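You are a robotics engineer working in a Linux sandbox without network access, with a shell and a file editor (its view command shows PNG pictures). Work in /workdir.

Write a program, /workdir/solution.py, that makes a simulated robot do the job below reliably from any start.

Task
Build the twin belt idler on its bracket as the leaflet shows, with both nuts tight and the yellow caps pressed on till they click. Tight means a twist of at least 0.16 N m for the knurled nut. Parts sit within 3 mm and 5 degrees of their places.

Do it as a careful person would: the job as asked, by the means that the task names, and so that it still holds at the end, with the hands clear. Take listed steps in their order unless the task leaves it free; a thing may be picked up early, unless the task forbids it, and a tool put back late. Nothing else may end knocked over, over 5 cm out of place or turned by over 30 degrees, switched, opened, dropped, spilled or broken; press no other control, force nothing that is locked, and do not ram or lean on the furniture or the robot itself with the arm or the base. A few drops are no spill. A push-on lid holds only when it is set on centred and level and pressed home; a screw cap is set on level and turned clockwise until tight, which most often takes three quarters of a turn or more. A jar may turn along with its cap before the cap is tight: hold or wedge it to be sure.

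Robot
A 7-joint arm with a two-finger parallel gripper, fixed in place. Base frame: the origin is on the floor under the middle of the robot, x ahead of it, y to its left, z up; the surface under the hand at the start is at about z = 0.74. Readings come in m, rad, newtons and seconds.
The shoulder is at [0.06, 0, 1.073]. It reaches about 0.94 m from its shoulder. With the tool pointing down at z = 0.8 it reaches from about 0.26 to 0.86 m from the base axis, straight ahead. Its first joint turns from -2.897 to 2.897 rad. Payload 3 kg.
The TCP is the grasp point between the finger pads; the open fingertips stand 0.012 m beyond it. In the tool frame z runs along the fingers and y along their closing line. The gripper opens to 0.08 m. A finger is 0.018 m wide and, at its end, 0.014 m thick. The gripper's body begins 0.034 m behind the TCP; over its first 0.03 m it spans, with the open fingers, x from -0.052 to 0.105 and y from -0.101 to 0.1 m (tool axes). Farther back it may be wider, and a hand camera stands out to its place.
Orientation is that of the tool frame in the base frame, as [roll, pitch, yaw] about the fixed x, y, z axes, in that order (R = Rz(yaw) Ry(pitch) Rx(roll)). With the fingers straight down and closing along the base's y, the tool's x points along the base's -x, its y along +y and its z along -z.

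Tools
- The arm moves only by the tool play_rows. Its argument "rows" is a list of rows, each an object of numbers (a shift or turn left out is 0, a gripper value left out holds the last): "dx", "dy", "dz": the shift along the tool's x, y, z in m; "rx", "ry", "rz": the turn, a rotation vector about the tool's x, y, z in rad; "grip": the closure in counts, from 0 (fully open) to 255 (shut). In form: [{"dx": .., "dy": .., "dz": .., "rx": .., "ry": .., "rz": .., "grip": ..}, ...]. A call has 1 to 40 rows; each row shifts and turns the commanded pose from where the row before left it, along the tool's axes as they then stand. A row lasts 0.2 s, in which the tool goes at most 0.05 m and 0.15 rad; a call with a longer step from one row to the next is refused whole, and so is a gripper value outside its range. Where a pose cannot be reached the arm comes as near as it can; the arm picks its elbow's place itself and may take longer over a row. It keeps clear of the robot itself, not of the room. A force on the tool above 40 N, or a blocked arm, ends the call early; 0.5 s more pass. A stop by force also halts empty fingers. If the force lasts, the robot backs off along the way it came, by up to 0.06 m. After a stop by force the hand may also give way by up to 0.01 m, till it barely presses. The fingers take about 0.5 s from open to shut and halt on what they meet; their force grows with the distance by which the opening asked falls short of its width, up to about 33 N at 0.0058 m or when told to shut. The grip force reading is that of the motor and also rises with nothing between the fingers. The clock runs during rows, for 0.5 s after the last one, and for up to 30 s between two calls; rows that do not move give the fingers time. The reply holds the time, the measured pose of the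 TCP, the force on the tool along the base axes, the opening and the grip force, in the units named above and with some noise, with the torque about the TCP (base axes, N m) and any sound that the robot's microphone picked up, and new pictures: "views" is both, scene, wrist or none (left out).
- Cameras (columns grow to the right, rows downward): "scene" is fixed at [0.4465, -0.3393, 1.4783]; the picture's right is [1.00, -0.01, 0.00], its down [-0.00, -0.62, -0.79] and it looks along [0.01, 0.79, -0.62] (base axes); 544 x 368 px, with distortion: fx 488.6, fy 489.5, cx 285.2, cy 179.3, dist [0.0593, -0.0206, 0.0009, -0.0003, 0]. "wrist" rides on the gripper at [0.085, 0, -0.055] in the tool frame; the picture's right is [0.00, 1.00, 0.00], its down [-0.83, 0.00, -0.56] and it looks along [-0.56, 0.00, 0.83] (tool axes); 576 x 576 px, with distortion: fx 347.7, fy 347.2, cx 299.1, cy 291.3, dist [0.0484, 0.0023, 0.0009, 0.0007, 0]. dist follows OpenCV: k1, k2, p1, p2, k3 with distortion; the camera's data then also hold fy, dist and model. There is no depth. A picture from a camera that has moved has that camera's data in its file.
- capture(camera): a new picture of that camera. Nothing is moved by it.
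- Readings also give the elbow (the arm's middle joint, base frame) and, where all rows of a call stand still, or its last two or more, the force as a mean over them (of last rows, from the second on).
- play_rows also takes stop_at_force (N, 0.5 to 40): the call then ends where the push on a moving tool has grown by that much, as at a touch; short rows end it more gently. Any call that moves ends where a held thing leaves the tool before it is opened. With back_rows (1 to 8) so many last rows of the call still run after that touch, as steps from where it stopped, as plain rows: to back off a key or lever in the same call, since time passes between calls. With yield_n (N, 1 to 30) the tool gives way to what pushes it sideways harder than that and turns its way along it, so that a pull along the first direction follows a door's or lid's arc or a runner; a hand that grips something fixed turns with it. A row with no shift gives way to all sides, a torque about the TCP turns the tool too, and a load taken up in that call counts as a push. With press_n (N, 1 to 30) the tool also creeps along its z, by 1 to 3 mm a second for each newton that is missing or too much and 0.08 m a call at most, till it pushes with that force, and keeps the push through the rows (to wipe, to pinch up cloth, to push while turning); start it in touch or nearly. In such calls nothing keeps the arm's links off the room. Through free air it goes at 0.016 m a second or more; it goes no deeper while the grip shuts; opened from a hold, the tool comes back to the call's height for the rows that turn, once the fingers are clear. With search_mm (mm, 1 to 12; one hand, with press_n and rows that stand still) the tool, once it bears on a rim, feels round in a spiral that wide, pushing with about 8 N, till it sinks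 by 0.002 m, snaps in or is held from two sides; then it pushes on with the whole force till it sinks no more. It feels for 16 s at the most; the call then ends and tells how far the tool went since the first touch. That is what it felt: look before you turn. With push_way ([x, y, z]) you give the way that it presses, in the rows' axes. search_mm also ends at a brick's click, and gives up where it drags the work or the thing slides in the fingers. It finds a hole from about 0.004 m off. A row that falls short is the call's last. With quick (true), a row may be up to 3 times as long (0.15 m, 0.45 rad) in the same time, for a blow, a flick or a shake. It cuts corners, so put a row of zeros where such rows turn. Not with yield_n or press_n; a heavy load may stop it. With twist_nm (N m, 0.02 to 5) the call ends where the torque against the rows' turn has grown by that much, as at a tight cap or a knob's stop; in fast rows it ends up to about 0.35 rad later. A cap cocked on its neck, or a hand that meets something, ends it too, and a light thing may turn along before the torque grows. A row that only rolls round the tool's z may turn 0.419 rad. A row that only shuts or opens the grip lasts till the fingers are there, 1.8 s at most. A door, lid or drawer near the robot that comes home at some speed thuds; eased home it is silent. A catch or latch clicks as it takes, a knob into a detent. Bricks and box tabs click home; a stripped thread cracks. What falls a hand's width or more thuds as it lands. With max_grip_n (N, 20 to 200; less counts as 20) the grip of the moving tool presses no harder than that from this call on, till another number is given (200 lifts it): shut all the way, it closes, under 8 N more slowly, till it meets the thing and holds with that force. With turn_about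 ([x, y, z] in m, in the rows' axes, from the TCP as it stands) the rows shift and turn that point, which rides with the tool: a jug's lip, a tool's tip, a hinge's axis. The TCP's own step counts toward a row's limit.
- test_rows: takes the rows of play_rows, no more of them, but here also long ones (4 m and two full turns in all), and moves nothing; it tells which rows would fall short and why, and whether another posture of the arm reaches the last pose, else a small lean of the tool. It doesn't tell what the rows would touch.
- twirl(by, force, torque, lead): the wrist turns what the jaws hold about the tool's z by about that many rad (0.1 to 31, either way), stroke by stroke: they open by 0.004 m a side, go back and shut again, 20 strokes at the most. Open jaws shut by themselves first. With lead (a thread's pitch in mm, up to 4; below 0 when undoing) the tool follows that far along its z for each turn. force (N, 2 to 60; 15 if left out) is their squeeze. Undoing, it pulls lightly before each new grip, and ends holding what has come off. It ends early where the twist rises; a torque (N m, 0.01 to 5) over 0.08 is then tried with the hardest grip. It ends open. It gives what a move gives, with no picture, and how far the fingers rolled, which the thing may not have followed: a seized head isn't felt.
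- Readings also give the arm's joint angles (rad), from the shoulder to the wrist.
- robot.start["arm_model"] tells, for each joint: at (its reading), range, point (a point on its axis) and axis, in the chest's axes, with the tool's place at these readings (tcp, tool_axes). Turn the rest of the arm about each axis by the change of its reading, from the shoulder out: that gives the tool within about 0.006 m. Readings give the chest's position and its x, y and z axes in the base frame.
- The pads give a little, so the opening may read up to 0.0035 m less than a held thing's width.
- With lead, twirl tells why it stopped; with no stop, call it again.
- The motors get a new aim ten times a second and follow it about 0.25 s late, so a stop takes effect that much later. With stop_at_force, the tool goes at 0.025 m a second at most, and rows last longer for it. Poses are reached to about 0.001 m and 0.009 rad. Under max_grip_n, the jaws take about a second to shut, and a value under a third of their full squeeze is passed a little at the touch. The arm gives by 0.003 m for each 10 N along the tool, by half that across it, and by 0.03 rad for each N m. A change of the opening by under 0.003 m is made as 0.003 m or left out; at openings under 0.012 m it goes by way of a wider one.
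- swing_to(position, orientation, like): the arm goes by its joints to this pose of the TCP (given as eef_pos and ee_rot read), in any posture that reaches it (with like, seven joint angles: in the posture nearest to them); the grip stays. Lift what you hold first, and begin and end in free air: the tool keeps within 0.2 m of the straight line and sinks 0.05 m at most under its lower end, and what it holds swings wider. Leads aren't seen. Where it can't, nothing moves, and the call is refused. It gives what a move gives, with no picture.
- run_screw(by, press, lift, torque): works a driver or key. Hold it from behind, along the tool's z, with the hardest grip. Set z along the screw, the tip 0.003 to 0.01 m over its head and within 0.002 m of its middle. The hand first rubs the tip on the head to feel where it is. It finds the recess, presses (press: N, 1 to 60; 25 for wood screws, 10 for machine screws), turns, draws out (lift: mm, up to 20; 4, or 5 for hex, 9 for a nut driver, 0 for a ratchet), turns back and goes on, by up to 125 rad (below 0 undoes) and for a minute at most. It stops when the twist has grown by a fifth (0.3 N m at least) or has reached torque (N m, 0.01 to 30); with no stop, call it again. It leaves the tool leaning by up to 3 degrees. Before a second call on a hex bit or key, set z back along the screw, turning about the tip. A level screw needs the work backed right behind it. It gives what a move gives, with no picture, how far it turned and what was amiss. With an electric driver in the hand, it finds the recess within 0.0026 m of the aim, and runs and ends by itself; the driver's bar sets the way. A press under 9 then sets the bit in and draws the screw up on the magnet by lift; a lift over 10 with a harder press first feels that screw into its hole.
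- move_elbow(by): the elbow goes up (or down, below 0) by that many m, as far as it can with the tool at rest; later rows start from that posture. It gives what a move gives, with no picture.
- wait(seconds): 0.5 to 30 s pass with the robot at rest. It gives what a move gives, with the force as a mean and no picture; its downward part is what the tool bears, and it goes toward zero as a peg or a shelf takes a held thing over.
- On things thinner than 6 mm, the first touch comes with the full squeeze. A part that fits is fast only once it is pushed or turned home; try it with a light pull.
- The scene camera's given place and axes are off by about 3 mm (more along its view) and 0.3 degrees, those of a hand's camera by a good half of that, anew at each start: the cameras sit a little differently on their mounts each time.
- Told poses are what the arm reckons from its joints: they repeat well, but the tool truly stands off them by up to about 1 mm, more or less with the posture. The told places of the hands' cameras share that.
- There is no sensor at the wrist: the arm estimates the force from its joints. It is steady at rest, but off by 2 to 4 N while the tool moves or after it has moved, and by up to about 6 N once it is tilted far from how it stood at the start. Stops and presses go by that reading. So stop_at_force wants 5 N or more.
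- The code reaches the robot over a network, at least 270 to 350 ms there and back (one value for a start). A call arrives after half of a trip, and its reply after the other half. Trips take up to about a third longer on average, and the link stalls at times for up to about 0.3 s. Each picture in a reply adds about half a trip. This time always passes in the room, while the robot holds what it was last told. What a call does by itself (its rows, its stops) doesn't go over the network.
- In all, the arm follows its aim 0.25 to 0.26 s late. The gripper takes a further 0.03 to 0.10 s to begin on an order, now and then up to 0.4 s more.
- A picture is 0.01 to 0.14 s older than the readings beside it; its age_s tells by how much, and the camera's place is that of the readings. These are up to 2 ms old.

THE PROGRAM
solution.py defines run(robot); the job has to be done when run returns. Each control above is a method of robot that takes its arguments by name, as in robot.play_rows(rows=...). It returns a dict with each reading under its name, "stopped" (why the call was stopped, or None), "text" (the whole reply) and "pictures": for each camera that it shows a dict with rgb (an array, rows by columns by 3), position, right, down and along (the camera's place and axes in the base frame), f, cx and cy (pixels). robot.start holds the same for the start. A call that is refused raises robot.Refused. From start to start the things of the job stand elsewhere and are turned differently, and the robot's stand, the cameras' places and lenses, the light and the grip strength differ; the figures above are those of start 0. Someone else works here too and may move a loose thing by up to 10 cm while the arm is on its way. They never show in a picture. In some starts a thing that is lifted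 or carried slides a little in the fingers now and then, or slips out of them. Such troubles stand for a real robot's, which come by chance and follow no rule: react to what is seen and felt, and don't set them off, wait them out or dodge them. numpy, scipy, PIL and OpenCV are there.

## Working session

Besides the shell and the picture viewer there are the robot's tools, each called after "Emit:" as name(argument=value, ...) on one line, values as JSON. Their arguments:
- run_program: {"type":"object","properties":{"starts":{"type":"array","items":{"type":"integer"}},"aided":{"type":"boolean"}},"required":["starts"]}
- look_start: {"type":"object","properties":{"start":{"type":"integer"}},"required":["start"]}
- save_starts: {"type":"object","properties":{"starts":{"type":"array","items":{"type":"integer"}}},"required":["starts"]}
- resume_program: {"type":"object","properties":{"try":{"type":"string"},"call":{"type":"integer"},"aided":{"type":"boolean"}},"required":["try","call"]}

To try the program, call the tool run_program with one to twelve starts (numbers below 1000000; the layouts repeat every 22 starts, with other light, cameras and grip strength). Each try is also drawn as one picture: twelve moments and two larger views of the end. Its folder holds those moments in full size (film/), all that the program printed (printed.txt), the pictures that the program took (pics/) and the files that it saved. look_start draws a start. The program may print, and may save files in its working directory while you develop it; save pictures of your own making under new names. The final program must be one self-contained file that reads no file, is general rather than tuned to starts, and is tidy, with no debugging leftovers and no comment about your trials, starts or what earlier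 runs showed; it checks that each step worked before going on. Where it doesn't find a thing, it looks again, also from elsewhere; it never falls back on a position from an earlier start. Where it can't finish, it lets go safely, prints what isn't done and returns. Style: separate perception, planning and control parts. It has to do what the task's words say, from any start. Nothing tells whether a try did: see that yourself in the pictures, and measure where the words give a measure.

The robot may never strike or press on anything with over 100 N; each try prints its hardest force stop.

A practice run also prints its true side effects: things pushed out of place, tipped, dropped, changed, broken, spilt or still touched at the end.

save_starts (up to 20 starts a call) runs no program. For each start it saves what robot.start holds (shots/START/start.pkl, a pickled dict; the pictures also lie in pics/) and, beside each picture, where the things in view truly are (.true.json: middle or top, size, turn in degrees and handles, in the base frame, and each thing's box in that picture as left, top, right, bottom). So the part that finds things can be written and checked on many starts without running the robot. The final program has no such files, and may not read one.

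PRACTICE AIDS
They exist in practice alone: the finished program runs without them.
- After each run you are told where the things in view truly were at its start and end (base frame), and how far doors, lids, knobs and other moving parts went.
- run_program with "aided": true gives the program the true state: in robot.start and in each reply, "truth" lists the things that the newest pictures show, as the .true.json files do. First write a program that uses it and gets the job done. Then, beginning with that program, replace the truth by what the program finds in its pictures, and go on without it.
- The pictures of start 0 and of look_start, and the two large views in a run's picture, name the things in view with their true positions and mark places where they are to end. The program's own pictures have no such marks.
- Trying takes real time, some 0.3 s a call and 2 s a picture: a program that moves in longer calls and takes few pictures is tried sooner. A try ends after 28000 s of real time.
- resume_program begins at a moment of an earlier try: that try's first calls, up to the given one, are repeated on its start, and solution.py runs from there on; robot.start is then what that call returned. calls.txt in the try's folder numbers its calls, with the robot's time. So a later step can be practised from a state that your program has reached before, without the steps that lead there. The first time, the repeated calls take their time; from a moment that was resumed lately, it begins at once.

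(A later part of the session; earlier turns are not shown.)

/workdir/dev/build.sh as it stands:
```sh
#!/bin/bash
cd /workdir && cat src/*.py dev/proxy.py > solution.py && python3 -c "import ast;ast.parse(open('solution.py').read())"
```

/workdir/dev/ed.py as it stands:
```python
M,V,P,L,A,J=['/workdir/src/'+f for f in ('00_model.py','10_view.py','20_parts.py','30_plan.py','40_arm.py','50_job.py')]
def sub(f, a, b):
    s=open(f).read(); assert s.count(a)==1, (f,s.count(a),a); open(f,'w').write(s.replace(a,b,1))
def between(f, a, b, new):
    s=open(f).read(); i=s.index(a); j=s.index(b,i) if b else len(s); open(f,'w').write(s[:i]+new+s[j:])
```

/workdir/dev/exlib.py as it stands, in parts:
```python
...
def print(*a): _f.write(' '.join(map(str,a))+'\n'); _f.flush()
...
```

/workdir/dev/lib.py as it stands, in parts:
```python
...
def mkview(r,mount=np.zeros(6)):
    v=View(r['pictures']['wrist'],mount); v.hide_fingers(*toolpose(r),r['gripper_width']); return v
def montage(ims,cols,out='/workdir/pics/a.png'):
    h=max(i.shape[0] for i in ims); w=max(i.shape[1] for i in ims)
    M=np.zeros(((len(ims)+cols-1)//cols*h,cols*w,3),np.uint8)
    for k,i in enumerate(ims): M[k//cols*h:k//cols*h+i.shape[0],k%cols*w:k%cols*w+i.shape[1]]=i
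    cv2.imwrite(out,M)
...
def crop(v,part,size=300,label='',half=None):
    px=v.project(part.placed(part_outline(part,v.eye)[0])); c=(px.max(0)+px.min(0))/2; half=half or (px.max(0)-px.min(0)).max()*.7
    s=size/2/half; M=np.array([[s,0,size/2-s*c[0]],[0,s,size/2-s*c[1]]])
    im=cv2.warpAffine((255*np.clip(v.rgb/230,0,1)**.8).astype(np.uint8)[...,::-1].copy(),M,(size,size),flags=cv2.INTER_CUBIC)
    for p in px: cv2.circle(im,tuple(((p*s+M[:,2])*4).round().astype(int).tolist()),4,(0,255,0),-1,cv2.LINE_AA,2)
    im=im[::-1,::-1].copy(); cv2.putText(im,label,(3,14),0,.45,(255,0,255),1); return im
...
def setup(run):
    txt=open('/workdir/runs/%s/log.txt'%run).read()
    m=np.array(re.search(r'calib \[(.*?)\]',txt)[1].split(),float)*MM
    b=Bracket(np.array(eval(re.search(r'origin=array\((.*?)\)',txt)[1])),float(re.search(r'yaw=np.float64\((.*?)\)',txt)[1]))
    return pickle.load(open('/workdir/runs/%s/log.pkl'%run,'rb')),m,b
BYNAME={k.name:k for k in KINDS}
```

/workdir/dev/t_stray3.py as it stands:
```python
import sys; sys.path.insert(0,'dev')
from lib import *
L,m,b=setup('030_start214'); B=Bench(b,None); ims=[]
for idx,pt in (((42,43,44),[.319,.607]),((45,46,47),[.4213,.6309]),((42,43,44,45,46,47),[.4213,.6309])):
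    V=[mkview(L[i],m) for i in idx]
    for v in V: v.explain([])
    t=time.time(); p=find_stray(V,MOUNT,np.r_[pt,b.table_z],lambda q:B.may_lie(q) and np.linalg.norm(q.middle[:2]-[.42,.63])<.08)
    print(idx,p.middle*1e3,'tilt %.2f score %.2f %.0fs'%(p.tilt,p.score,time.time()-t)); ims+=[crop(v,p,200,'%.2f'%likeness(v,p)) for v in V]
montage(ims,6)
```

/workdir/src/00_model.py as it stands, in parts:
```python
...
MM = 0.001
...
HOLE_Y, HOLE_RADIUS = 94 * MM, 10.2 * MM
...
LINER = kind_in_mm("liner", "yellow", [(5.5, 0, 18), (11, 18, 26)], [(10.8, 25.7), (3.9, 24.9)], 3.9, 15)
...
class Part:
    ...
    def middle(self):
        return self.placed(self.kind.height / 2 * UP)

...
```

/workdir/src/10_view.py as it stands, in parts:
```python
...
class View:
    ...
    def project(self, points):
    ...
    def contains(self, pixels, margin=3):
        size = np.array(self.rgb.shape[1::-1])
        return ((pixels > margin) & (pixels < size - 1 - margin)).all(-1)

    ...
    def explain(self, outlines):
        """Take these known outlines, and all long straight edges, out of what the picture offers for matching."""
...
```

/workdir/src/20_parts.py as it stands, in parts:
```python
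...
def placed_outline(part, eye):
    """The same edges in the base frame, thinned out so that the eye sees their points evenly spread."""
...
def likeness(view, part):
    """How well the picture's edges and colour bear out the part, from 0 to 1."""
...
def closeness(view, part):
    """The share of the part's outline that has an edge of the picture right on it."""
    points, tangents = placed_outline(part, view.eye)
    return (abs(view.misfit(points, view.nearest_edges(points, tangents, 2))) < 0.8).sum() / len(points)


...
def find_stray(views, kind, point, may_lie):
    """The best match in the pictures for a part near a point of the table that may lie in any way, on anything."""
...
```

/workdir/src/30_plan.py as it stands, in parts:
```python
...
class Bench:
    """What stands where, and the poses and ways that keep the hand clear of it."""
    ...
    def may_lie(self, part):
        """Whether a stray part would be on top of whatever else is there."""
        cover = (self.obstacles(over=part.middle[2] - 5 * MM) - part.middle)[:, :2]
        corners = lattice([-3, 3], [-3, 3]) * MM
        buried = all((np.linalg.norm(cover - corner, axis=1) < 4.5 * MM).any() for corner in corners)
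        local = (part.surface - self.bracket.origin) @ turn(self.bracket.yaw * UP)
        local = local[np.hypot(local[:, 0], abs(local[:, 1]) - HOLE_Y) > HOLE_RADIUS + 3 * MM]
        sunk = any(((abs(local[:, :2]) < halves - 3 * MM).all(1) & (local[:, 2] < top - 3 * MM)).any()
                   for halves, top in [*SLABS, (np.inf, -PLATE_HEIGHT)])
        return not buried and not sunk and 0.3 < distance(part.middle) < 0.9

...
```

View /workdir/pics/a.png

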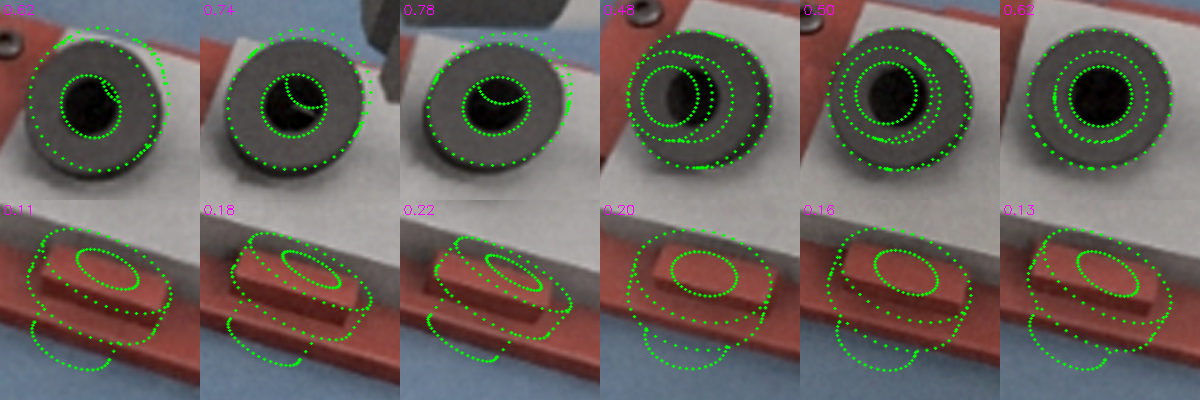

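```bash
cd /workdir/dev; python3 - <<'E'
from ed import *
sub(L,'''        sunk = any(((abs(local''','''        local = local[np.hypot(local[:, 0], abs(local[:, 1]) - HOLE_Y) > HOLE_RADIUS + 3 * MM]
        sunk = any(((abs(local''')
E
cd ..; python3 dev/t_stray3.py
```

```text
(42, 43, 44) [420.27 625.88 770.51] tilt 0.53 score 0.82 29s
(45, 46, 47) [420.43 625.69 771.45] tilt 0.67 score 0.78 38s
(42, 43, 44, 45, 46, 47) [420.01 625.45 769.73] tilt 0.44 score 0.78 65s
```

View /workdir/pics/a.png

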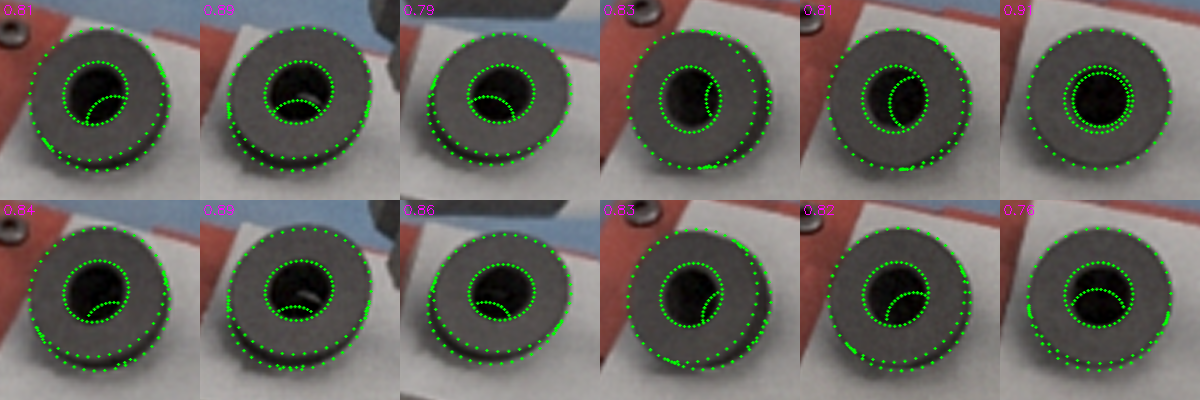

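```bash
cd /workdir; (cd dev; nohup python3 t_stray.py > /tmp/t_stray.txt 2>&1 &) ; sleep 5; cat /tmp/t_stray.txt; dev/build.sh
```

```text
multiprocessing.pool.RemoteTraceback: 
"""
Traceback (most recent call last):
  File "/workdir/dev/t_stray.py", line 8, in one
    B.loose=[Part(BYNAME[n],f) for n,f in pickle.load(open('runs/%s/loose.pkl'%run,'rb'))]
                                                      ~~~~^^^^^^^^^^^^^^^^^^^^^^^^^^^^^^
FileNotFoundError: [Errno 2] No such file or directory: 'runs/021_start1/loose.pkl'
"""

The above exception was the direct cause of the following exception:

Traceback (most recent call last):
  File "/workdir/dev/t_stray.py", line 28, in <module>
    with Pool(2) as P: R=P.map(one,(1,2,3,5,6,7))
                         ~~~~~^^^^^^^^^^^^^^^^^^^
FileNotFoundError: [Errno 2] No such file or directory: 'runs/021_start1/loose.pkl'
```

```bash
cd /workdir; (nohup nice python3 dev/t_stray.py > /tmp/t_stray.txt 2>&1 &) ; sleep 8; cat /tmp/t_stray.txt
```

```text
(no output)
```

Emit:
run_program(starts=[204,214,221,376,309,371,311,379,341,364,303,388])

```text
start 204: the program ran to its end; ended at 713 s after 281 calls; force stops 0; side effects: none; picture: runs/036_start204/film.png
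truly, at the start (base frame, m): spacer ring middle [0.109, 0.694, 0.753], turned -22.0 degrees; ball bearing middle [0.132, 0.771, 0.753], turned -22.0 degrees; ball bearing middle [0.247, 0.724, 0.753], turned -22.0 degrees; distance tube middle [0.22, 0.649, 0.755], turned -22.0 degrees; plain pulley middle [0.692, 0.451, 0.764], turned -50.0 degrees; dust shield middle [0.629, 0.398, 0.753], turned -50.0 degrees; rubber mount middle [0.207, 0.827, 0.758], turned -22.0 degrees; mount liner middle [0.811, 0.328, 0.761], turned -50.0 degrees; spacer ring middle [0.165, 0.671, 0.753], turned -22.0 degrees; ball bearing middle [0.19, 0.748, 0.753], turned -22.0 degrees; ball bearing middle [0.304, 0.7, 0.753], turned -22.0 degrees; distance tube middle [0.271, 0.628, 0.755], turned -22.0 degrees; ribbed pulley middle [0.75, 0.382, 0.764], turned -50.0 degrees; dust shield middle [0.684, 0.333, 0.753], turned -50.0 degrees; rubber mount middle [0.291, 0.793, 0.758], turned -22.0 degrees; mount liner middle [0.765, 0.29, 0.761], turned -50.0 degrees
truly, at the end (base frame, m): plain pulley middle [0.458, 0.588, 0.789], turned -29.0 degrees; dust shield middle [0.517, 0.529, 0.811], turned -36.0 degrees; rubber mount middle [0.421, 0.625, 0.76], turned -71.0 degrees; mount liner middle [0.421, 0.625, 0.766], turned -42.0 degrees; ribbed pulley middle [0.517, 0.529, 0.789], turned -30.0 degrees; dust shield middle [0.458, 0.588, 0.811], turned -22.0 degrees; rubber mount middle [0.554, 0.492, 0.76], turned -36.0 degrees; mount liner middle [0.554, 0.492, 0.766], turned -14.0 degrees; knurled nut middle [0.517, 0.529, 0.823], turned -36.0 degrees; thread cap middle [0.517, 0.529, 0.836], turned -26.0 degrees; knurled nut middle [0.458, 0.588, 0.823], turned -24.0 degrees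; thread cap middle [0.458, 0.588, 0.836], turned -14.0 degrees; idler bracket middle [0.487, 0.559, 0.793], turned -45.0 degrees; idler leaflet middle [0.688, 0.732, 0.873], turned -43.0 degrees; pulley parts board middle [0.684, 0.339, 0.75], turned -50.0 degrees; bearing parts board middle [0.217, 0.731, 0.744], turned -23.0 degrees
The idler is built: both nuts are tight and both caps have clicked.

start 214: the program ran to its end; ended at 727 s after 284 calls; force stops 0; side effects: none; picture: runs/036_start214/film.png
truly, at the start (base frame, m): spacer ring middle [0.119, 0.708, 0.753], turned -26.0 degrees; ball bearing middle [0.147, 0.783, 0.753], turned -26.0 degrees; ball bearing middle [0.259, 0.728, 0.753], turned -26.0 degrees; distance tube middle [0.227, 0.655, 0.755], turned -26.0 degrees; plain pulley middle [0.645, 0.386, 0.764], turned -34.0 degrees; dust shield middle [0.599, 0.319, 0.753], turned -34.0 degrees; rubber mount middle [0.225, 0.834, 0.758], turned -26.0 degrees; mount liner middle [0.792, 0.3, 0.761], turned -34.0 degrees; spacer ring middle [0.173, 0.681, 0.753], turned -26.0 degrees; ball bearing middle [0.203, 0.756, 0.753], turned -26.0 degrees; ball bearing middle [0.314, 0.701, 0.753], turned -26.0 degrees; distance tube middle [0.276, 0.631, 0.755], turned -26.0 degrees; ribbed pulley middle [0.72, 0.335, 0.764], turned -34.0 degrees; dust shield middle [0.669, 0.271, 0.753], turned -34.0 degrees; rubber mount middle [0.306, 0.794, 0.758], turned -26.0 degrees; mount liner middle [0.758, 0.251, 0.761], turned -34.0 degrees
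truly, at the end (base frame, m): plain pulley middle [0.458, 0.589, 0.789], turned -12.0 degrees; dust shield middle [0.517, 0.529, 0.811], turned -16.0 degrees; rubber mount middle [0.421, 0.625, 0.76], turned -80.0 degrees; mount liner middle [0.421, 0.625, 0.766], turned -26.0 degrees; ribbed pulley middle [0.517, 0.529, 0.789], turned -12.0 degrees; dust shield middle [0.458, 0.588, 0.811], turned -1.0 degrees; rubber mount middle [0.554, 0.492, 0.76], turned -36.0 degrees; mount liner middle [0.553, 0.492, 0.766], turned 2.0 degrees; knurled nut middle [0.517, 0.529, 0.823], turned -14.0 degrees; thread cap middle [0.517, 0.529, 0.836], turned -4.0 degrees; knurled nut middle [0.458, 0.589, 0.823], turned -1.0 degrees; thread cap middle [0.458, 0.589, 0.836], turned 7.0 degrees; idler bracket middle [0.488, 0.559, 0.793], turned -45.0 degrees; idler leaflet middle [0.658, 0.74, 0.873], turned -53.0 degrees; pulley parts board middle [0.667, 0.277, 0.75], turned -34.0 degrees; bearing parts board middle [0.229, 0.738, 0.744], turned -26.0 degrees
The idler is built: both nuts are tight and both caps have clicked.

start 221: the program ran to its end; ended at 1265 s after 384 calls; force stops 0; side effects: none; picture: runs/036_start221/film.png
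truly, at the start (base frame, m): spacer ring middle [0.103, 0.747, 0.753], turned -44.0 degrees; ball bearing middle [0.153, 0.81, 0.753], turned -44.0 degrees; ball bearing middle [0.242, 0.725, 0.753], turned -44.0 degrees; distance tube middle [0.19, 0.664, 0.755], turned -44.0 degrees; plain pulley middle [0.646, 0.423, 0.764], turned -46.0 degrees; dust shield middle [0.586, 0.366, 0.753], turned -46.0 degrees; rubber mount middle [0.243, 0.835, 0.758], turned -44.0 degrees; mount liner middle [0.772, 0.308, 0.761], turned -46.0 degrees; spacer ring middle [0.147, 0.706, 0.753], turned -44.0 degrees; ball bearing middle [0.198, 0.768, 0.753], turned -44.0 degrees; ball bearing middle [0.287, 0.682, 0.753], turned -44.0 degrees; distance tube middle [0.23, 0.626, 0.755], turned -44.0 degrees; ribbed pulley middle [0.708, 0.358, 0.764], turned -46.0 degrees; dust shield middle [0.645, 0.305, 0.753], turned -46.0 degrees; rubber mount middle [0.308, 0.773, 0.758], turned -44.0 degrees; mount liner middle [0.728, 0.267, 0.761], turned -46.0 degrees
truly, at the end (base frame, m): plain pulley middle [0.458, 0.588, 0.789], turned -26.0 degrees; dust shield middle [0.517, 0.529, 0.811], turned -32.0 degrees; rubber mount middle [0.421, 0.624, 0.76], turned -98.0 degrees; mount liner middle [0.554, 0.492, 0.766], turned -127.0 degrees; ribbed pulley middle [0.518, 0.529, 0.789], turned -26.0 degrees; dust shield middle [0.458, 0.588, 0.811], turned -18.0 degrees; rubber mount middle [0.554, 0.492, 0.76], turned -61.0 degrees; mount liner middle [0.421, 0.624, 0.766], turned -38.0 degrees; knurled nut middle [0.517, 0.528, 0.823], turned -32.0 degrees; thread cap middle [0.517, 0.528, 0.836], turned -19.0 degrees; knurled nut middle [0.458, 0.588, 0.823], turned -20.0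 degrees; thread cap middle [0.458, 0.588, 0.836], turned 16.0 degrees; idler bracket middle [0.488, 0.558, 0.793], turned -45.0 degrees; idler leaflet middle [0.726, 0.604, 0.873], turned -39.0 degrees; pulley parts board middle [0.645, 0.311, 0.75], turned -46.0 degrees; bearing parts board middle [0.216, 0.743, 0.744], turned -44.0 degrees
left rubber mount: the rubber mount slipped out of the fingers
right rubber mount: the rubber mount is no longer where it was
left liner: the liner is not on its seat
left bearing: the bearing slipped out of the fingers
left cap: the cap slipped out of the fingers
The idler is built: both nuts are tight and both caps have clicked.

start 376: the program ran to its end; ended at 790 s after 291 calls; force stops 0; side effects: none; picture: runs/036_start376/film.png
truly, at the start (base frame, m): spacer ring middle [0.116, 0.685, 0.753], turned -13.0 degrees; ball bearing middle [0.126, 0.764, 0.753], turned -13.0 degrees; ball bearing middle [0.247, 0.737, 0.753], turned -13.0 degrees; distance tube middle [0.233, 0.658, 0.755], turned -13.0 degrees; plain pulley middle [0.724, 0.422, 0.764], turned -64.0 degrees; dust shield middle [0.651, 0.386, 0.753], turned -64.0 degrees; rubber mount middle [0.19, 0.832, 0.758], turned -13.0 degrees; mount liner middle [0.809, 0.274, 0.761], turned -64.0 degrees; spacer ring middle [0.174, 0.671, 0.753], turned -13.0 degrees; ball bearing middle [0.186, 0.751, 0.753], turned -13.0 degrees; ball bearing middle [0.307, 0.723, 0.753], turned -13.0 degrees; distance tube middle [0.286, 0.646, 0.755], turned -13.0 degrees; ribbed pulley middle [0.764, 0.341, 0.764], turned -64.0 degrees; dust shield middle [0.688, 0.31, 0.753], turned -64.0 degrees; rubber mount middle [0.278, 0.812, 0.758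], turned -13.0 degrees; mount liner middle [0.755, 0.248, 0.761], turned -64.0 degrees
truly, at the end (base frame, m): plain pulley middle [0.459, 0.589, 0.789], turned -40.0 degrees; dust shield middle [0.459, 0.588, 0.811], turned -40.0 degrees; rubber mount middle [0.422, 0.625, 0.76], turned -70.0 degrees; mount liner middle [0.422, 0.625, 0.766], turned -53.0 degrees; ribbed pulley middle [0.517, 0.529, 0.789], turned -40.0 degrees; dust shield middle [0.518, 0.529, 0.811], turned -40.0 degrees; rubber mount middle [0.554, 0.492, 0.76], turned -24.0 degrees; mount liner middle [0.554, 0.492, 0.766], turned -27.0 degrees; knurled nut middle [0.459, 0.588, 0.823], turned -41.0 degrees; thread cap middle [0.518, 0.529, 0.836], turned -38.0 degrees; knurled nut middle [0.518, 0.529, 0.823], turned -44.0 degrees; thread cap middle [0.459, 0.588, 0.836], turned -27.0 degrees; idler bracket middle [0.488, 0.558, 0.793], turned -45.0 degrees; idler leaflet middle [0.727, 0.666, 0.873], turned -44.0 degrees; pulley parts board middle [0.689, 0.316, 0.75], turned -64.0 degrees; bearing parts board middle [0.215, 0.739, 0.744], turned -13.0 degrees
left shield: the shield is no longer where it was
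The idler is built: both nuts are tight and both caps have clicked.

start 309: the program ran to its end; ended at 965 s after 340 calls; force stops 0; side effects: none; picture: runs/036_start309/film.png
truly, at the start (base frame, m): spacer ring middle [0.103, 0.747, 0.753], turned -44.0 degrees; ball bearing middle [0.153, 0.81, 0.753], turned -44.0 degrees; ball bearing middle [0.242, 0.725, 0.753], turned -44.0 degrees; distance tube middle [0.19, 0.664, 0.755], turned -44.0 degrees; plain pulley middle [0.646, 0.423, 0.764], turned -46.0 degrees; dust shield middle [0.586, 0.366, 0.753], turned -46.0 degrees; rubber mount middle [0.243, 0.835, 0.758], turned -44.0 degrees; mount liner middle [0.772, 0.308, 0.761], turned -46.0 degrees; spacer ring middle [0.147, 0.706, 0.753], turned -44.0 degrees; ball bearing middle [0.198, 0.768, 0.753], turned -44.0 degrees; ball bearing middle [0.287, 0.682, 0.753], turned -44.0 degrees; distance tube middle [0.23, 0.626, 0.755], turned -44.0 degrees; ribbed pulley middle [0.708, 0.358, 0.764], turned -46.0 degrees; dust shield middle [0.645, 0.305, 0.753], turned -46.0 degrees; rubber mount middle [0.308, 0.773, 0.758], turned -44.0 degrees; mount liner middle [0.728, 0.267, 0.761], turned -46.0 degrees
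truly, at the end (base frame, m): plain pulley middle [0.457, 0.588, 0.789], turned -28.0 degrees; dust shield middle [0.517, 0.529, 0.811], turned -31.0 degrees; rubber mount middle [0.421, 0.625, 0.76], turned -101.0 degrees; mount liner middle [0.421, 0.625, 0.766], turned -40.0 degrees; ribbed pulley middle [0.516, 0.528, 0.789], turned -26.0 degrees; dust shield middle [0.457, 0.588, 0.811], turned -18.0 degrees; rubber mount middle [0.553, 0.492, 0.76], turned -52.0 degrees; mount liner middle [0.553, 0.492, 0.766], turned 178.0 degrees; knurled nut middle [0.517, 0.529, 0.823], turned -33.0 degrees; thread cap middle [0.517, 0.529, 0.836], turned -20.0 degrees; knurled nut middle [0.458, 0.588, 0.823], turned -19.0 degrees; thread cap middle [0.458, 0.588, 0.836], turned -8.0 degrees; idler bracket middle [0.487, 0.559, 0.793], turned -45.0 degrees; idler leaflet middle [0.726, 0.604, 0.873], turned -39.0 degrees; pulley parts board middle [0.645, 0.311, 0.75], turned -46.0 degrees; bearing parts board middle [0.216, 0.743, 0.744], turned -44.0 degrees
right liner: the liner slipped out of the fingers
right spacer: the spacer slipped out of the fingers
right spacer: the spacer slipped out of the fingers
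The idler is built: both nuts are tight and both caps have clicked.

start 371: the program ran to its end; ended at 773 s after 287 calls; force stops 0; side effects: none; picture: runs/036_start371/film.png
truly, at the start (base frame, m): spacer ring middle [0.105, 0.665, 0.753], turned -18.0 degrees; ball bearing middle [0.122, 0.744, 0.753], turned -18.0 degrees; ball bearing middle [0.24, 0.706, 0.753], turned -18.0 degrees; distance tube middle [0.219, 0.628, 0.755], turned -18.0 degrees; plain pulley middle [0.649, 0.427, 0.764], turned -48.0 degrees; dust shield middle [0.588, 0.373, 0.753], turned -48.0 degrees; rubber mount middle [0.192, 0.805, 0.758], turned -18.0 degrees; mount liner middle [0.772, 0.309, 0.761], turned -48.0 degrees; spacer ring middle [0.162, 0.647, 0.753], turned -18.0 degrees; ball bearing middle [0.299, 0.687, 0.753], turned -18.0 degrees; distance tube middle [0.271, 0.611, 0.755], turned -18.0 degrees; ribbed pulley middle [0.709, 0.36, 0.764], turned -48.0 degrees; dust shield middle [0.645, 0.309, 0.753], turned -48.0 degrees; rubber mount middle [0.278, 0.777, 0.758], turned -18.0 degrees; mount liner middle [0.727, 0.269, 0.761], turned -48.0 degrees; knurled nut middle [0.525, 0.332, 0.754], turned -48.0 degrees
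truly, at the end (base frame, m): plain pulley middle [0.458, 0.589, 0.789], turned -28.0 degrees; dust shield middle [0.518, 0.529, 0.811], turned -32.0 degrees; rubber mount middle [0.422, 0.625, 0.76], turned -73.0 degrees; mount liner middle [0.422, 0.625, 0.766], turned -43.0 degrees; ribbed pulley middle [0.518, 0.53, 0.789], turned -28.0 degrees; dust shield middle [0.458, 0.589, 0.811], turned -22.0 degrees; rubber mount middle [0.554, 0.492, 0.76], turned -33.0 degrees; mount liner middle [0.554, 0.492, 0.766], turned -14.0 degrees; knurled nut middle [0.517, 0.529, 0.823], turned -35.0 degrees; thread cap middle [0.517, 0.529, 0.836], turned -22.0 degrees; knurled nut middle [0.458, 0.589, 0.823], turned -21.0 degrees; thread cap middle [0.458, 0.589, 0.836], turned -11.0 degrees; idler bracket middle [0.488, 0.559, 0.793], turned -45.0 degrees; idler leaflet middle [0.694, 0.646, 0.873], turned -46.0 degrees; pulley parts board middle [0.645, 0.316, 0.75], turned -48.0 degrees; bearing parts board middle [0.208, 0.71, 0.744], turned -18.0 degrees
left shield: the shield slipped out of the fingers
The idler is built: both nuts are tight and both caps have clicked.

start 311: the program ran to its end; ended at 746 s after 290 calls; force stops 0; side effects: none; picture: runs/036_start311/film.png
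truly, at the start (base frame, m): spacer ring middle [0.118, 0.724, 0.753], turned -43.0 degrees; ball bearing middle [0.167, 0.788, 0.753], turned -43.0 degrees; ball bearing middle [0.257, 0.703, 0.753], turned -43.0 degrees; distance tube middle [0.205, 0.642, 0.755], turned -43.0 degrees; plain pulley middle [0.701, 0.414, 0.764], turned -32.0 degrees; dust shield middle [0.658, 0.344, 0.753], turned -32.0 degrees; rubber mount middle [0.256, 0.813, 0.758], turned -43.0 degrees; mount liner middle [0.852, 0.335, 0.761], turned -32.0 degrees; spacer ring middle [0.161, 0.683, 0.753], turned -43.0 degrees; ball bearing middle [0.212, 0.745, 0.753], turned -43.0 degrees; ball bearing middle [0.302, 0.661, 0.753], turned -43.0 degrees; distance tube middle [0.245, 0.604, 0.755], turned -43.0 degrees; ribbed pulley middle [0.778, 0.367, 0.764], turned -32.0 degrees; dust shield middle [0.731, 0.3, 0.753], turned -32.0 degrees; rubber mount middle [0.322, 0.752, 0.758], turned -43.0 degrees; mount liner middle [0.821, 0.284, 0.761], turned -32.0 degrees
truly, at the end (base frame, m): plain pulley middle [0.459, 0.588, 0.789], turned -9.0 degrees; dust shield middle [0.518, 0.529, 0.811], turned -12.0 degrees; rubber mount middle [0.422, 0.625, 0.76], turned -94.0 degrees; mount liner middle [0.422, 0.625, 0.766], turned -23.0 degrees; ribbed pulley middle [0.517, 0.529, 0.789], turned -9.0 degrees; dust shield middle [0.458, 0.588, 0.811], turned -1.0 degrees; rubber mount middle [0.554, 0.492, 0.76], turned -58.0 degrees; mount liner middle [0.554, 0.492, 0.766], turned 4.0 degrees; knurled nut middle [0.518, 0.529, 0.823], turned -10.0 degrees; thread cap middle [0.518, 0.529, 0.836], turned -1.0 degrees; knurled nut middle [0.459, 0.588, 0.823], turned 1.0 degrees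; thread cap middle [0.459, 0.588, 0.836], turned 9.0 degrees; idler bracket middle [0.488, 0.558, 0.793], turned -45.0 degrees; idler leaflet middle [0.675, 0.751, 0.873], turned -46.0 degrees; pulley parts board middle [0.728, 0.306, 0.75], turned -32.0 degrees; bearing parts board middle [0.231, 0.721, 0.744], turned -43.0 degrees
The idler is built: both nuts are tight and both caps have clicked.

start 379: the program ran to its end; ended at 342 s after 82 calls; force stops 0; side effects: none; picture: runs/036_start379/film.png
truly, at the start (base frame, m): spacer ring middle [0.658, 0.501, 0.753], turned -113.0 degrees; ball bearing middle [0.734, 0.476, 0.753], turned -113.0 degrees; ball bearing middle [0.685, 0.363, 0.753], turned -113.0 degrees; distance tube middle [0.61, 0.391, 0.755], turned -113.0 degrees; plain pulley middle [0.711, -0.178, 0.764], turned -100.0 degrees; dust shield middle [0.63, -0.164, 0.753], turned -100.0 degrees; rubber mount middle [0.789, 0.4, 0.758], turned -113.0 degrees; mount liner middle [0.692, -0.348, 0.761], turned -100.0 degrees; spacer ring middle [0.634, 0.446, 0.753], turned -113.0 degrees; ball bearing middle [0.71, 0.419, 0.753], turned -113.0 degrees; ball bearing middle [0.66, 0.306, 0.753], turned -113.0 degrees; distance tube middle [0.588, 0.34, 0.755], turned -113.0 degrees; ribbed pulley middle [0.695, -0.267, 0.764], turned -100.0 degrees; dust shield middle [0.615, -0.247, 0.753], turned -100.0 degrees; rubber mount middle [0.753, 0.318, 0.758], turned -113.0 degrees; mount liner middle [0.633, -0.337, 0.761], turned -100.0 degrees
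truly, at the end (base frame, m): spacer ring middle [0.658, 0.501, 0.753], turned -113.0 degrees; ball bearing middle [0.734, 0.476, 0.753], turned -113.0 degrees; ball bearing middle [0.685, 0.362, 0.753], turned -113.0 degrees; distance tube middle [0.61, 0.391, 0.755], turned -113.0 degrees; plain pulley middle [0.711, -0.178, 0.764], turned -100.0 degrees; dust shield middle [0.63, -0.164, 0.753], turned -100.0 degrees; rubber mount middle [0.74, 0.144, 0.76], turned -159.0 degrees; mount liner middle [0.738, -0.335, 0.756], turned -39.0 degrees; spacer ring middle [0.634, 0.446, 0.753], turned -113.0 degrees; ball bearing middle [0.71, 0.419, 0.753], turned -113.0 degrees; ball bearing middle [0.66, 0.306, 0.753], turned -113.0 degrees; distance tube middle [0.588, 0.34, 0.755], turned -113.0 degrees; ribbed pulley middle [0.695, -0.267, 0.764], turned -100.0 degrees; dust shield middle [0.615, -0.248, 0.753], turned -100.0 degrees; rubber mount middle [0.74, -0.044, 0.76], turned -119.0 degrees; knurled nut middle [0.559, -0.139, 0.754], turned -100.0 degrees
left liner: the liner slipped out of the fingers
left liner: the fingers met something on their way to the liner
left liner: the fingers met something on their way to the liner
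left liner: the fingers met something on their way to the liner
left liner: the fingers met something on their way to the liner
left liner: the fingers met something on their way to the liner
Stopped: the left liner cannot be fitted. Not fitted: left liner, right liner, left spacer, right spacer, left bearing, right bearing, left tube, right tube, left plain pulley, right ribbed pulley, left bearing, right bearing, left shield, right shield, left nut, right nut, left cap, right cap.

start 341: the program ran to its end; ended at 742 s after 288 calls; force stops 0; side effects: none; picture: runs/036_start341/film.png
truly, at the start (base frame, m): spacer ring middle [0.078, 0.663, 0.753], turned -16.0 degrees; ball bearing middle [0.092, 0.743, 0.753], turned -16.0 degrees; ball bearing middle [0.212, 0.709, 0.753], turned -16.0 degrees; distance tube middle [0.194, 0.631, 0.755], turned -16.0 degrees; plain pulley middle [0.641, 0.399, 0.764], turned -43.0 degrees; dust shield middle [0.584, 0.339, 0.753], turned -43.0 degrees; rubber mount middle [0.16, 0.806, 0.758], turned -16.0 degrees; mount liner middle [0.772, 0.291, 0.761], turned -43.0 degrees; spacer ring middle [0.136, 0.647, 0.753], turned -16.0 degrees; ball bearing middle [0.152, 0.726, 0.753], turned -16.0 degrees; ball bearing middle [0.271, 0.692, 0.753], turned -16.0 degrees; distance tube middle [0.247, 0.616, 0.755], turned -16.0 degrees; ribbed pulley middle [0.706, 0.337, 0.764], turned -43.0 degrees; dust shield middle [0.646, 0.281, 0.753], turned -43.0 degrees; rubber mount middle [0.247, 0.782, 0.758], turned -16.0 degrees; mount liner middle [0.731, 0.247, 0.761], turned -43.0 degrees
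truly, at the end (base frame, m): plain pulley middle [0.458, 0.589, 0.789], turned -22.0 degrees; dust shield middle [0.517, 0.529, 0.811], turned -27.0 degrees; rubber mount middle [0.422, 0.626, 0.76], turned -72.0 degrees; mount liner middle [0.422, 0.626, 0.766], turned -35.0 degrees; ribbed pulley middle [0.517, 0.529, 0.789], turned -22.0 degrees; dust shield middle [0.458, 0.589, 0.811], turned -14.0 degrees; rubber mount middle [0.553, 0.492, 0.76], turned -38.0 degrees; mount liner middle [0.553, 0.492, 0.766], turned -8.0 degrees; knurled nut middle [0.517, 0.529, 0.823], turned -22.0 degrees; thread cap middle [0.517, 0.529, 0.836], turned -26.0 degrees; knurled nut middle [0.458, 0.589, 0.823], turned -7.0 degrees; thread cap middle [0.458, 0.589, 0.836], turned -3.0 degrees; idler bracket middle [0.488, 0.559, 0.793], turned -45.0 degrees; idler leaflet middle [0.66, 0.688, 0.873], turned -40.0 degrees; pulley parts board middle [0.645, 0.287, 0.75], turned -43.0 degrees; bearing parts board middle [0.18, 0.712, 0.744], turned -16.0 degrees
The idler is built: both nuts are tight and both caps have clicked.

start 364: the program ran to its end; ended at 743 s after 283 calls; force stops 0; side effects: none; picture: runs/036_start364/film.png
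truly, at the start (base frame, m): spacer ring middle [0.123, 0.686, 0.753], turned -27.0 degrees; ball bearing middle [0.153, 0.761, 0.753], turned -27.0 degrees; ball bearing middle [0.263, 0.703, 0.753], turned -27.0 degrees; distance tube middle [0.23, 0.631, 0.755], turned -27.0 degrees; plain pulley middle [0.672, 0.419, 0.764], turned -55.0 degrees; dust shield middle [0.605, 0.372, 0.753], turned -55.0 degrees; rubber mount middle [0.233, 0.809, 0.758], turned -27.0 degrees; mount liner middle [0.78, 0.287, 0.761], turned -55.0 degrees; spacer ring middle [0.176, 0.658, 0.753], turned -27.0 degrees; ball bearing middle [0.208, 0.732, 0.753], turned -27.0 degrees; ball bearing middle [0.318, 0.675, 0.753], turned -27.0 degrees; distance tube middle [0.278, 0.605, 0.755], turned -27.0 degrees; ribbed pulley middle [0.724, 0.345, 0.764], turned -55.0 degrees; dust shield middle [0.654, 0.302, 0.753], turned -55.0 degrees; rubber mount middle [0.312, 0.768, 0.758], turned -27.0 degrees; mount liner middle [0.731, 0.252, 0.761], turned -55.0 degrees
truly, at the end (base frame, m): plain pulley middle [0.458, 0.589, 0.789], turned -34.0 degrees; dust shield middle [0.517, 0.529, 0.811], turned -40.0 degrees; rubber mount middle [0.421, 0.625, 0.76], turned -82.0 degrees; mount liner middle [0.421, 0.625, 0.766], turned -50.0 degrees; ribbed pulley middle [0.517, 0.529, 0.789], turned -33.0 degrees; dust shield middle [0.458, 0.588, 0.811], turned -26.0 degrees; rubber mount middle [0.553, 0.492, 0.76], turned -41.0 degrees; mount liner middle [0.553, 0.492, 0.766], turned -19.0 degrees; knurled nut middle [0.517, 0.529, 0.823], turned -42.0 degrees; thread cap middle [0.517, 0.529, 0.836], turned -29.0 degrees; knurled nut middle [0.458, 0.588, 0.823], turned -28.0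 degrees; thread cap middle [0.458, 0.588, 0.836], turned -18.0 degrees; idler bracket middle [0.487, 0.559, 0.793], turned -45.0 degrees; idler leaflet middle [0.628, 0.766, 0.873], turned -54.0 degrees; pulley parts board middle [0.655, 0.308, 0.75], turned -55.0 degrees; bearing parts board middle [0.233, 0.713, 0.744], turned -27.0 degrees
The idler is built: both nuts are tight and both caps have clicked.

start 303: the program ran to its end; ended at 730 s after 292 calls; force stops 0; side effects: none; picture: runs/036_start303/film.png
truly, at the start (base frame, m): spacer ring middle [0.117, 0.704, 0.753], turned -24.0 degrees; ball bearing middle [0.142, 0.78, 0.753], turned -24.0 degrees; ball bearing middle [0.255, 0.729, 0.753], turned -24.0 degrees; distance tube middle [0.226, 0.655, 0.755], turned -24.0 degrees; plain pulley middle [0.691, 0.44, 0.764], turned -45.0 degrees; dust shield middle [0.633, 0.382, 0.753], turned -45.0 degrees; rubber mount middle [0.219, 0.833, 0.758], turned -24.0 degrees; mount liner middle [0.819, 0.328, 0.761], turned -45.0 degrees; spacer ring middle [0.171, 0.679, 0.753], turned -24.0 degrees; ball bearing middle [0.199, 0.755, 0.753], turned -24.0 degrees; ball bearing middle [0.312, 0.704, 0.753], turned -24.0 degrees; distance tube middle [0.276, 0.632, 0.755], turned -24.0 degrees; ribbed pulley middle [0.754, 0.376, 0.764], turned -45.0 degrees; dust shield middle [0.693, 0.322, 0.753], turned -45.0 degrees; rubber mount middle [0.301, 0.796, 0.758], turned -24.0 degrees; mount liner middle [0.777, 0.286, 0.761], turned -45.0 degrees
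truly, at the end (base frame, m): plain pulley middle [0.458, 0.589, 0.789], turned -25.0 degrees; dust shield middle [0.517, 0.529, 0.811], turned -30.0 degrees; rubber mount middle [0.422, 0.626, 0.76], turned -80.0 degrees; mount liner middle [0.421, 0.626, 0.766], turned -38.0 degrees; ribbed pulley middle [0.517, 0.529, 0.789], turned -25.0 degrees; dust shield middle [0.458, 0.589, 0.811], turned -16.0 degrees; rubber mount middle [0.554, 0.492, 0.76], turned -36.0 degrees; mount liner middle [0.554, 0.492, 0.766], turned -12.0 degrees; knurled nut middle [0.517, 0.529, 0.823], turned -30.0 degrees; thread cap middle [0.517, 0.529, 0.836], turned -18.0 degrees; knurled nut middle [0.458, 0.589, 0.823], turned -17.0 degrees; thread cap middle [0.458, 0.589, 0.836], turned -8.0 degrees; idler bracket middle [0.488, 0.559, 0.793], turned -45.0 degrees; idler leaflet middle [0.59, 0.799, 0.873], turned -46.0 degrees; pulley parts board middle [0.692, 0.329, 0.75], turned -45.0 degrees; bearing parts board middle [0.225, 0.737, 0.744], turned -24.0 degrees
The idler is built: both nuts are tight and both caps have clicked.

start 388: the program ran to its end; ended at 788 s after 287 calls; force stops 0; side effects: none; picture: runs/036_start388/film.png
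truly, at the start (base frame, m): spacer ring middle [0.112, 0.68, 0.753], turned -32.0 degrees; ball bearing middle [0.148, 0.752, 0.753], turned -32.0 degrees; ball bearing middle [0.253, 0.686, 0.753], turned -32.0 degrees; distance tube middle [0.213, 0.616, 0.755], turned -32.0 degrees; plain pulley middle [0.673, 0.397, 0.764], turned -57.0 degrees; dust shield middle [0.605, 0.352, 0.753], turned -57.0 degrees; rubber mount middle [0.231, 0.794, 0.758], turned -32.0 degrees; mount liner middle [0.777, 0.261, 0.761], turned -57.0 degrees; spacer ring middle [0.162, 0.648, 0.753], turned -32.0 degrees; ball bearing middle [0.2, 0.719, 0.753], turned -32.0 degrees; ball bearing middle [0.305, 0.652, 0.753], turned -32.0 degrees; distance tube middle [0.26, 0.586, 0.755], turned -32.0 degrees; ribbed pulley middle [0.723, 0.322, 0.764], turned -57.0 degrees; dust shield middle [0.651, 0.281, 0.753], turned -57.0 degrees; rubber mount middle [0.307, 0.746, 0.758], turned -32.0 degrees; mount liner middle [0.726, 0.228, 0.761], turned -57.0 degrees
truly, at the end (base frame, m): plain pulley middle [0.459, 0.588, 0.789], turned -34.0 degrees; dust shield middle [0.518, 0.528, 0.811], turned -41.0 degrees; rubber mount middle [0.422, 0.625, 0.76], turned -85.0 degrees; mount liner middle [0.422, 0.625, 0.766], turned -46.0 degrees; ribbed pulley middle [0.518, 0.528, 0.789], turned -34.0 degrees; dust shield middle [0.458, 0.588, 0.811], turned -26.0 degrees; rubber mount middle [0.554, 0.492, 0.76], turned -45.0 degrees; mount liner middle [0.554, 0.491, 0.766], turned -23.0 degrees; knurled nut middle [0.518, 0.529, 0.823], turned -42.0 degrees; thread cap middle [0.518, 0.529, 0.836], turned -30.0 degrees; knurled nut middle [0.459, 0.588, 0.823], turned -29.0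 degrees; thread cap middle [0.459, 0.588, 0.836], turned -14.0 degrees; idler bracket middle [0.488, 0.558, 0.793], turned -45.0 degrees; idler leaflet middle [0.681, 0.674, 0.873], turned -42.0 degrees; pulley parts board middle [0.652, 0.287, 0.75], turned -57.0 degrees; bearing parts board middle [0.224, 0.698, 0.744], turned -33.0 degrees
left rubber mount: the fingers missed the rubber mount
The idler is built: both nuts are tight and both caps have clicked.
```

```bash
cd /workdir; cat /tmp/t_stray.txt | cut -c1-130; sed -n '/TAKE left liner/,$p' runs/036_start379/log.txt | head -42 | cut -c1-200; cat > dev/v8.py <<'E'
import sys; sys.path.insert(0,'dev')
from lib import *
L,m,b=setup(sys.argv[1]); ims=[]
for i in map(int,sys.argv[2:]):
    r=L[i]; v=mkview(r,m); t=r.get('tags',{}); im=r['pictures']['wrist']['rgb'][...,::-1].copy()
    if 'foot' in t:
        p=Part(BYNAME[t['name']],t['foot'],axes=t['axes'])
        for q in v.project(placed_outline(p,v.eye)[0])[::2].round().astype(int):
            if v.contains(q): im[q[1],q[0]]=(0,255,0)
    im=cv2.resize(im[::-1,::-1],None,fx=.75,fy=.75,interpolation=cv2.INTER_AREA); cv2.putText(im,'#%d'%i,(3,14),0,.5,(255,0,255),1); ims.append(im)
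montage(ims,3)
E
```

```text
2 rubber mount  35.1s score 0.79 n3 tilt 177 err 0.9 true [0.488, 0.548, 0.772] tilt 180
2 spacer        12.3s score 0.72 n3 tilt  91 err 0.5 true [0.242, 0.631, 0.76] tilt 90
2 bearing       13.1s score 0.68 n3 tilt  24 err 0.4 true [0.163, 0.741, 0.759] tilt 25
2 plain pulley  25.4s score 0.64 n3 tilt  89 err 0.8 true [0.614, 0.543, 0.768] tilt 90
2 shield        27.7s score 0.36 n3 tilt 157 err 180.9 true [0.518, 0.529, 0.774] tilt 5
2 nut           18.3s score 0.75 n3 tilt  24 err -1.0 no truth
3 rubber mount  42.8s score 0.72 n3 tilt   0 err 2.3 true [0.431, 0.624, 0.772] tilt 0
3 liner         19.0s score 0.55 n3 tilt  75 err 2.6 true [0.653, 0.48, 0.749] tilt 73
3 bearing       12.0s score 0.73 n3 tilt   0 err 1.6 true [0.25, 0.739, 0.753] tilt 0
3 tube          21.5s score 0.61 n3 tilt  88 err 1.4 true [0.361, 0.595, 0.749] tilt 90
3 shield        37.8s score 0.78 n3 tilt 177 err 2.1 true [0.447, 0.562, 0.767] tilt 180
5 liner         16.8s score 0.60 n3 tilt  75 err 1.1 true [0.679, 0.209, 0.749] tilt 73
5 cap           16.6s score 0.94 n3 tilt 179 err -1.0 no truth
6 bearing       13.7s score 0.70 n3 tilt  29 err 0.4 true [0.203, 0.73, 0.76] tilt 29
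7 liner         22.2s score 0.56 n3 tilt  74 err 1.0 true [0.829, 0.273, 0.757] tilt 73
7 spacer        7.3s score 0.52 n3 tilt  92 err 1.4 true [0.191, 0.673, 0.76] tilt 90
7 ribbed pulley 24.1s score 0.74 n3 tilt  10 err 0.7 true [0.621, 0.424, 0.761] tilt 11
7 nut           13.5s score 0.80 n3 tilt  27 err -1.0 no truth

TAKE left liner [ 0.6917 -0.3475  0.749 ]
  #37 t121/160 12 {'views': 'wrist'} [0.6901, -0.3468, 0.8289] F [0.1, -1.7, -1.6] T 0.32 q7 -2.548 w 0.0342 0.1 
hover [ 0.6432 -0.0868  0.0454] 0.85
  #38 t123/160 4  [0.6904, -0.3465, 0.8095] F [-0.6, -2.0, -2.4] T 0.33 q7 -2.532 w 0.0342 0.0 
  #39 t126/161 9 {'stop_at_force': 8} [0.6902, -0.3466, 0.7791] F [-0.1, -1.8, -3.3] T 0.24 q7 -2.508 w 0.0342 0.1 
lower 0.0 []
  #40 t127/163 2 {'views': 'wrist'} [0.6902, -0.3466, 0.7791] F [0.2, -1.5, -3.1] T 0.22 q7 -2.508 w 0.021 36.4 
hold liner d [0.035  0.6966 0.0692] score 0.76 px 2.5
  #41 t129/166 20 {'views': 'wrist'} [0.6937, -0.3162, 0.8873] F [0.1, -2.1, -3.1] T 0.16 q7 -2.576 w 0.0 26.1 ['stopped in row 4: the held thing left the tool; the commanded pose is now the measured 
TROUBLE the liner slipped out of the fingers
  #42 t131/166 2  [0.6939, -0.3159, 0.8872] F [0.3, -1.1, -2.2] T 0.05 q7 -2.581 w 0.0339 0.1 
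  #43 t138/170 33 {'views': 'wrist'} [0.5863, -0.3288, 0.9417] F [0.5, -2.7, -1.6] T 0.08 q7 -0.122 w 0.0801 0.0 
  #44 t140/171 4 {'views': 'wrist'} [0.6292, -0.2833, 0.9012] F [-1.4, 0.1, -0.2] T 0.09 q7 -0.024 w 0.0801 0.2 
  #45 t142/173 4 {'views': 'wrist'} [0.6403, -0.222, 0.9418] F [0.9, -1.1, -0.4] T 0.05 q7 0.08 w 0.0801 0.1 
ROUND liner [ 0.6939 -0.3159  0.7411] (array([ 0.7382, -0.3348,  0.7581]), 'tilt 2.55 score 0.55')
RESCUE
  #46 t166/215 9 {'views': 'wrist'} [0.7331, -0.3346, 0.8103] F [0.6, -1.5, -0.5] T 0.03 q7 -0.559 w 0.0342 0.1 
hover [-0.0231 -0.0274  0.1898] 0.53
  #47 t168/216 4  [0.7337, -0.3339, 0.7906] F [1.7, -1.0, -1.1] T 0.24 q7 -0.56 w 0.0342 0.1 
  #48 t171/219 9 {'stop_at_force': 8} [0.7335, -0.3338, 0.7619] F [-1.8, 0.3, 3.7] T 0.23 q7 -0.565 w 0.0342 0.0 
lower 1.8 []
  #49 t172/222 3 {'stop_at_force': 8} [0.7335, -0.334, 0.7619] F [-4.6, 1.0, 8.4] T 0.3 q7 -0.567 w 0.0342 0.7 
lower 1.8 []
TROUBLE the fingers met something on their way to the liner
  #50 t174/224 5  [0.7333, -0.3339, 0.8686] F [1.0, 0.6, -1.8] T 0.09 q7 -0.539 w 0.0342 0.0 
  #51 t176/226 7 {'views': 'wrist'} [0.6255, -0.3472, 0.9399] F [-0.3, -0.8, -0.7] T 0.01 q7 -0.129 w 0.0801 0.1 
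  #52 t178/227 4 {'views': 'wrist'} [0.6691, -0.3017, 0.9006] F [0.2, -0.1, -1.2] T 0.04 q7 -0.031 w 0.0801 0.3 
  #53 t180/229 4 {'views': 'wrist'} [0.6796, -0.2405, 0.9408] F [-1.2, -1.5, -1.7] T 0.14 q7 0.068 w 0.0801 0.2 
ROUND liner [ 0.7335 -0.334   0.7411] (array([ 0.7385, -0.3349,  0.7577]), 'tilt 2.53 score 0.55')
RESCUE
  #54 t208/291 9 {'views': 'wrist'} [0.7336, -0.3342, 0.8094] F [0.6, 0.0, -0.5] T 0.05 q7 -0.557 w 0.0342 0.0 
hover [-0.0253 -0.0085  0.3125] 0.46
  #55 t210/292 4  [0.7331, -0.3341, 0.7897] F [-0.3, 0.2, -0.5] T 0.13 q7 -0.56 w 0.0342 0.1 
  #56 t213/295 9 {'stop_at_force': 8} [0.7339, -0.3346, 0.762] F [-1.5, 0.6, 1.8] T 0.13 q7 -0.565 w 0.0342 0.0 
lower 2.1 []
  #57 t214/299 3 {'stop_at_force': 8} [0.7339, -0.3347, 0.7619] F [-1.5, 1.0, 3.2] T 0.14 q7 -0.567 w 0.0345 0.3 
lower 2.0 []
TROUBLE the fingers met something on their way to the liner
  #58 t216/301 5  [0.7334, -0.3334, 0.8684] F [0.8, -0.2, -1.3] T -0.08 q7 -0.546 w 0.0342 0.1 
  #59 t218/303 7 {'views': 'wrist'} [0.6265, -0.3476, 0.9399] F [1.1, 0.3, -0.9] T 0.13 q7 -0.131 w 0.0801 0.0 
  #60 t220/304 4 {'views': 'wrist'} [0.6695, -0.3023, 0.9005] F [0.9, -0.6, -1.6] T 0.06 q7 -0.023 w 0.0801 0.0 
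  #61 t222/305 4 {'views': 'wrist'} [0.6799, -0.2404, 0.9406] F [0.4, 0.8, -1.3] T 0.11 q7 0.077 w 0.0801 0.0 
```

```bash
cd /workdir; cat > dev/t_stray4.py <<'E'
import sys; sys.path.insert(0,'dev')
from lib import *
L,m,b=setup('036_start379'); B=Bench(b,None); ims=[]
idx,pt=(51,52,53),[.7335,-.334]
V=[mkview(L[i],m) for i in idx]
for v in V: v.explain([])
for cond in (lambda q:True, lambda q:abs(q.tilt-1.3)<.25):
    t=time.time(); p=find_stray(V,LINER,np.r_[pt,b.table_z],lambda q:B.may_lie(q) and np.linalg.norm(q.middle[:2]-pt)<.05 and cond(q))
    print(idx,p.middle*1e3,'tilt %.2f score %.2f %.0fs'%(p.tilt,p.score,time.time()-t),'low',(p.lowest-b.table_z)*1e3,'len',sum(len(placed_outline(p, v.eye)[0]) for v in V)); ims+=[crop(v,p,200,'%.2f %.2f'%(likeness(v,p),closeness(v,p))) for v in V]
montage(ims,6)
E
python3 dev/t_stray4.py
```

```text
(51, 52, 53) [ 738.47 -334.85  757.69] tilt 2.53 score 0.56 21s low -0.36028779256369603 len 281Traceback (most recent call last):
  File "/workdir/dev/t_stray4.py", line 9, in <module>
    print(idx,p.middle*1e3,'tilt %.2f score %.2f %.0fs'%(p.tilt,p.score,time.time()-t),'low',(p.lowest-b.table_z)*1e3,'len',sum(len(placed_outline(p, v.eye)[0]) for v in V)); ims+=[crop(v,p,200,'%.2f %.2f'%(likeness(v,p),closeness(v,p))) for v in V]
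              ^^^^^^^^
AttributeError: 'NoneType' object has no attribute 'middle'
```

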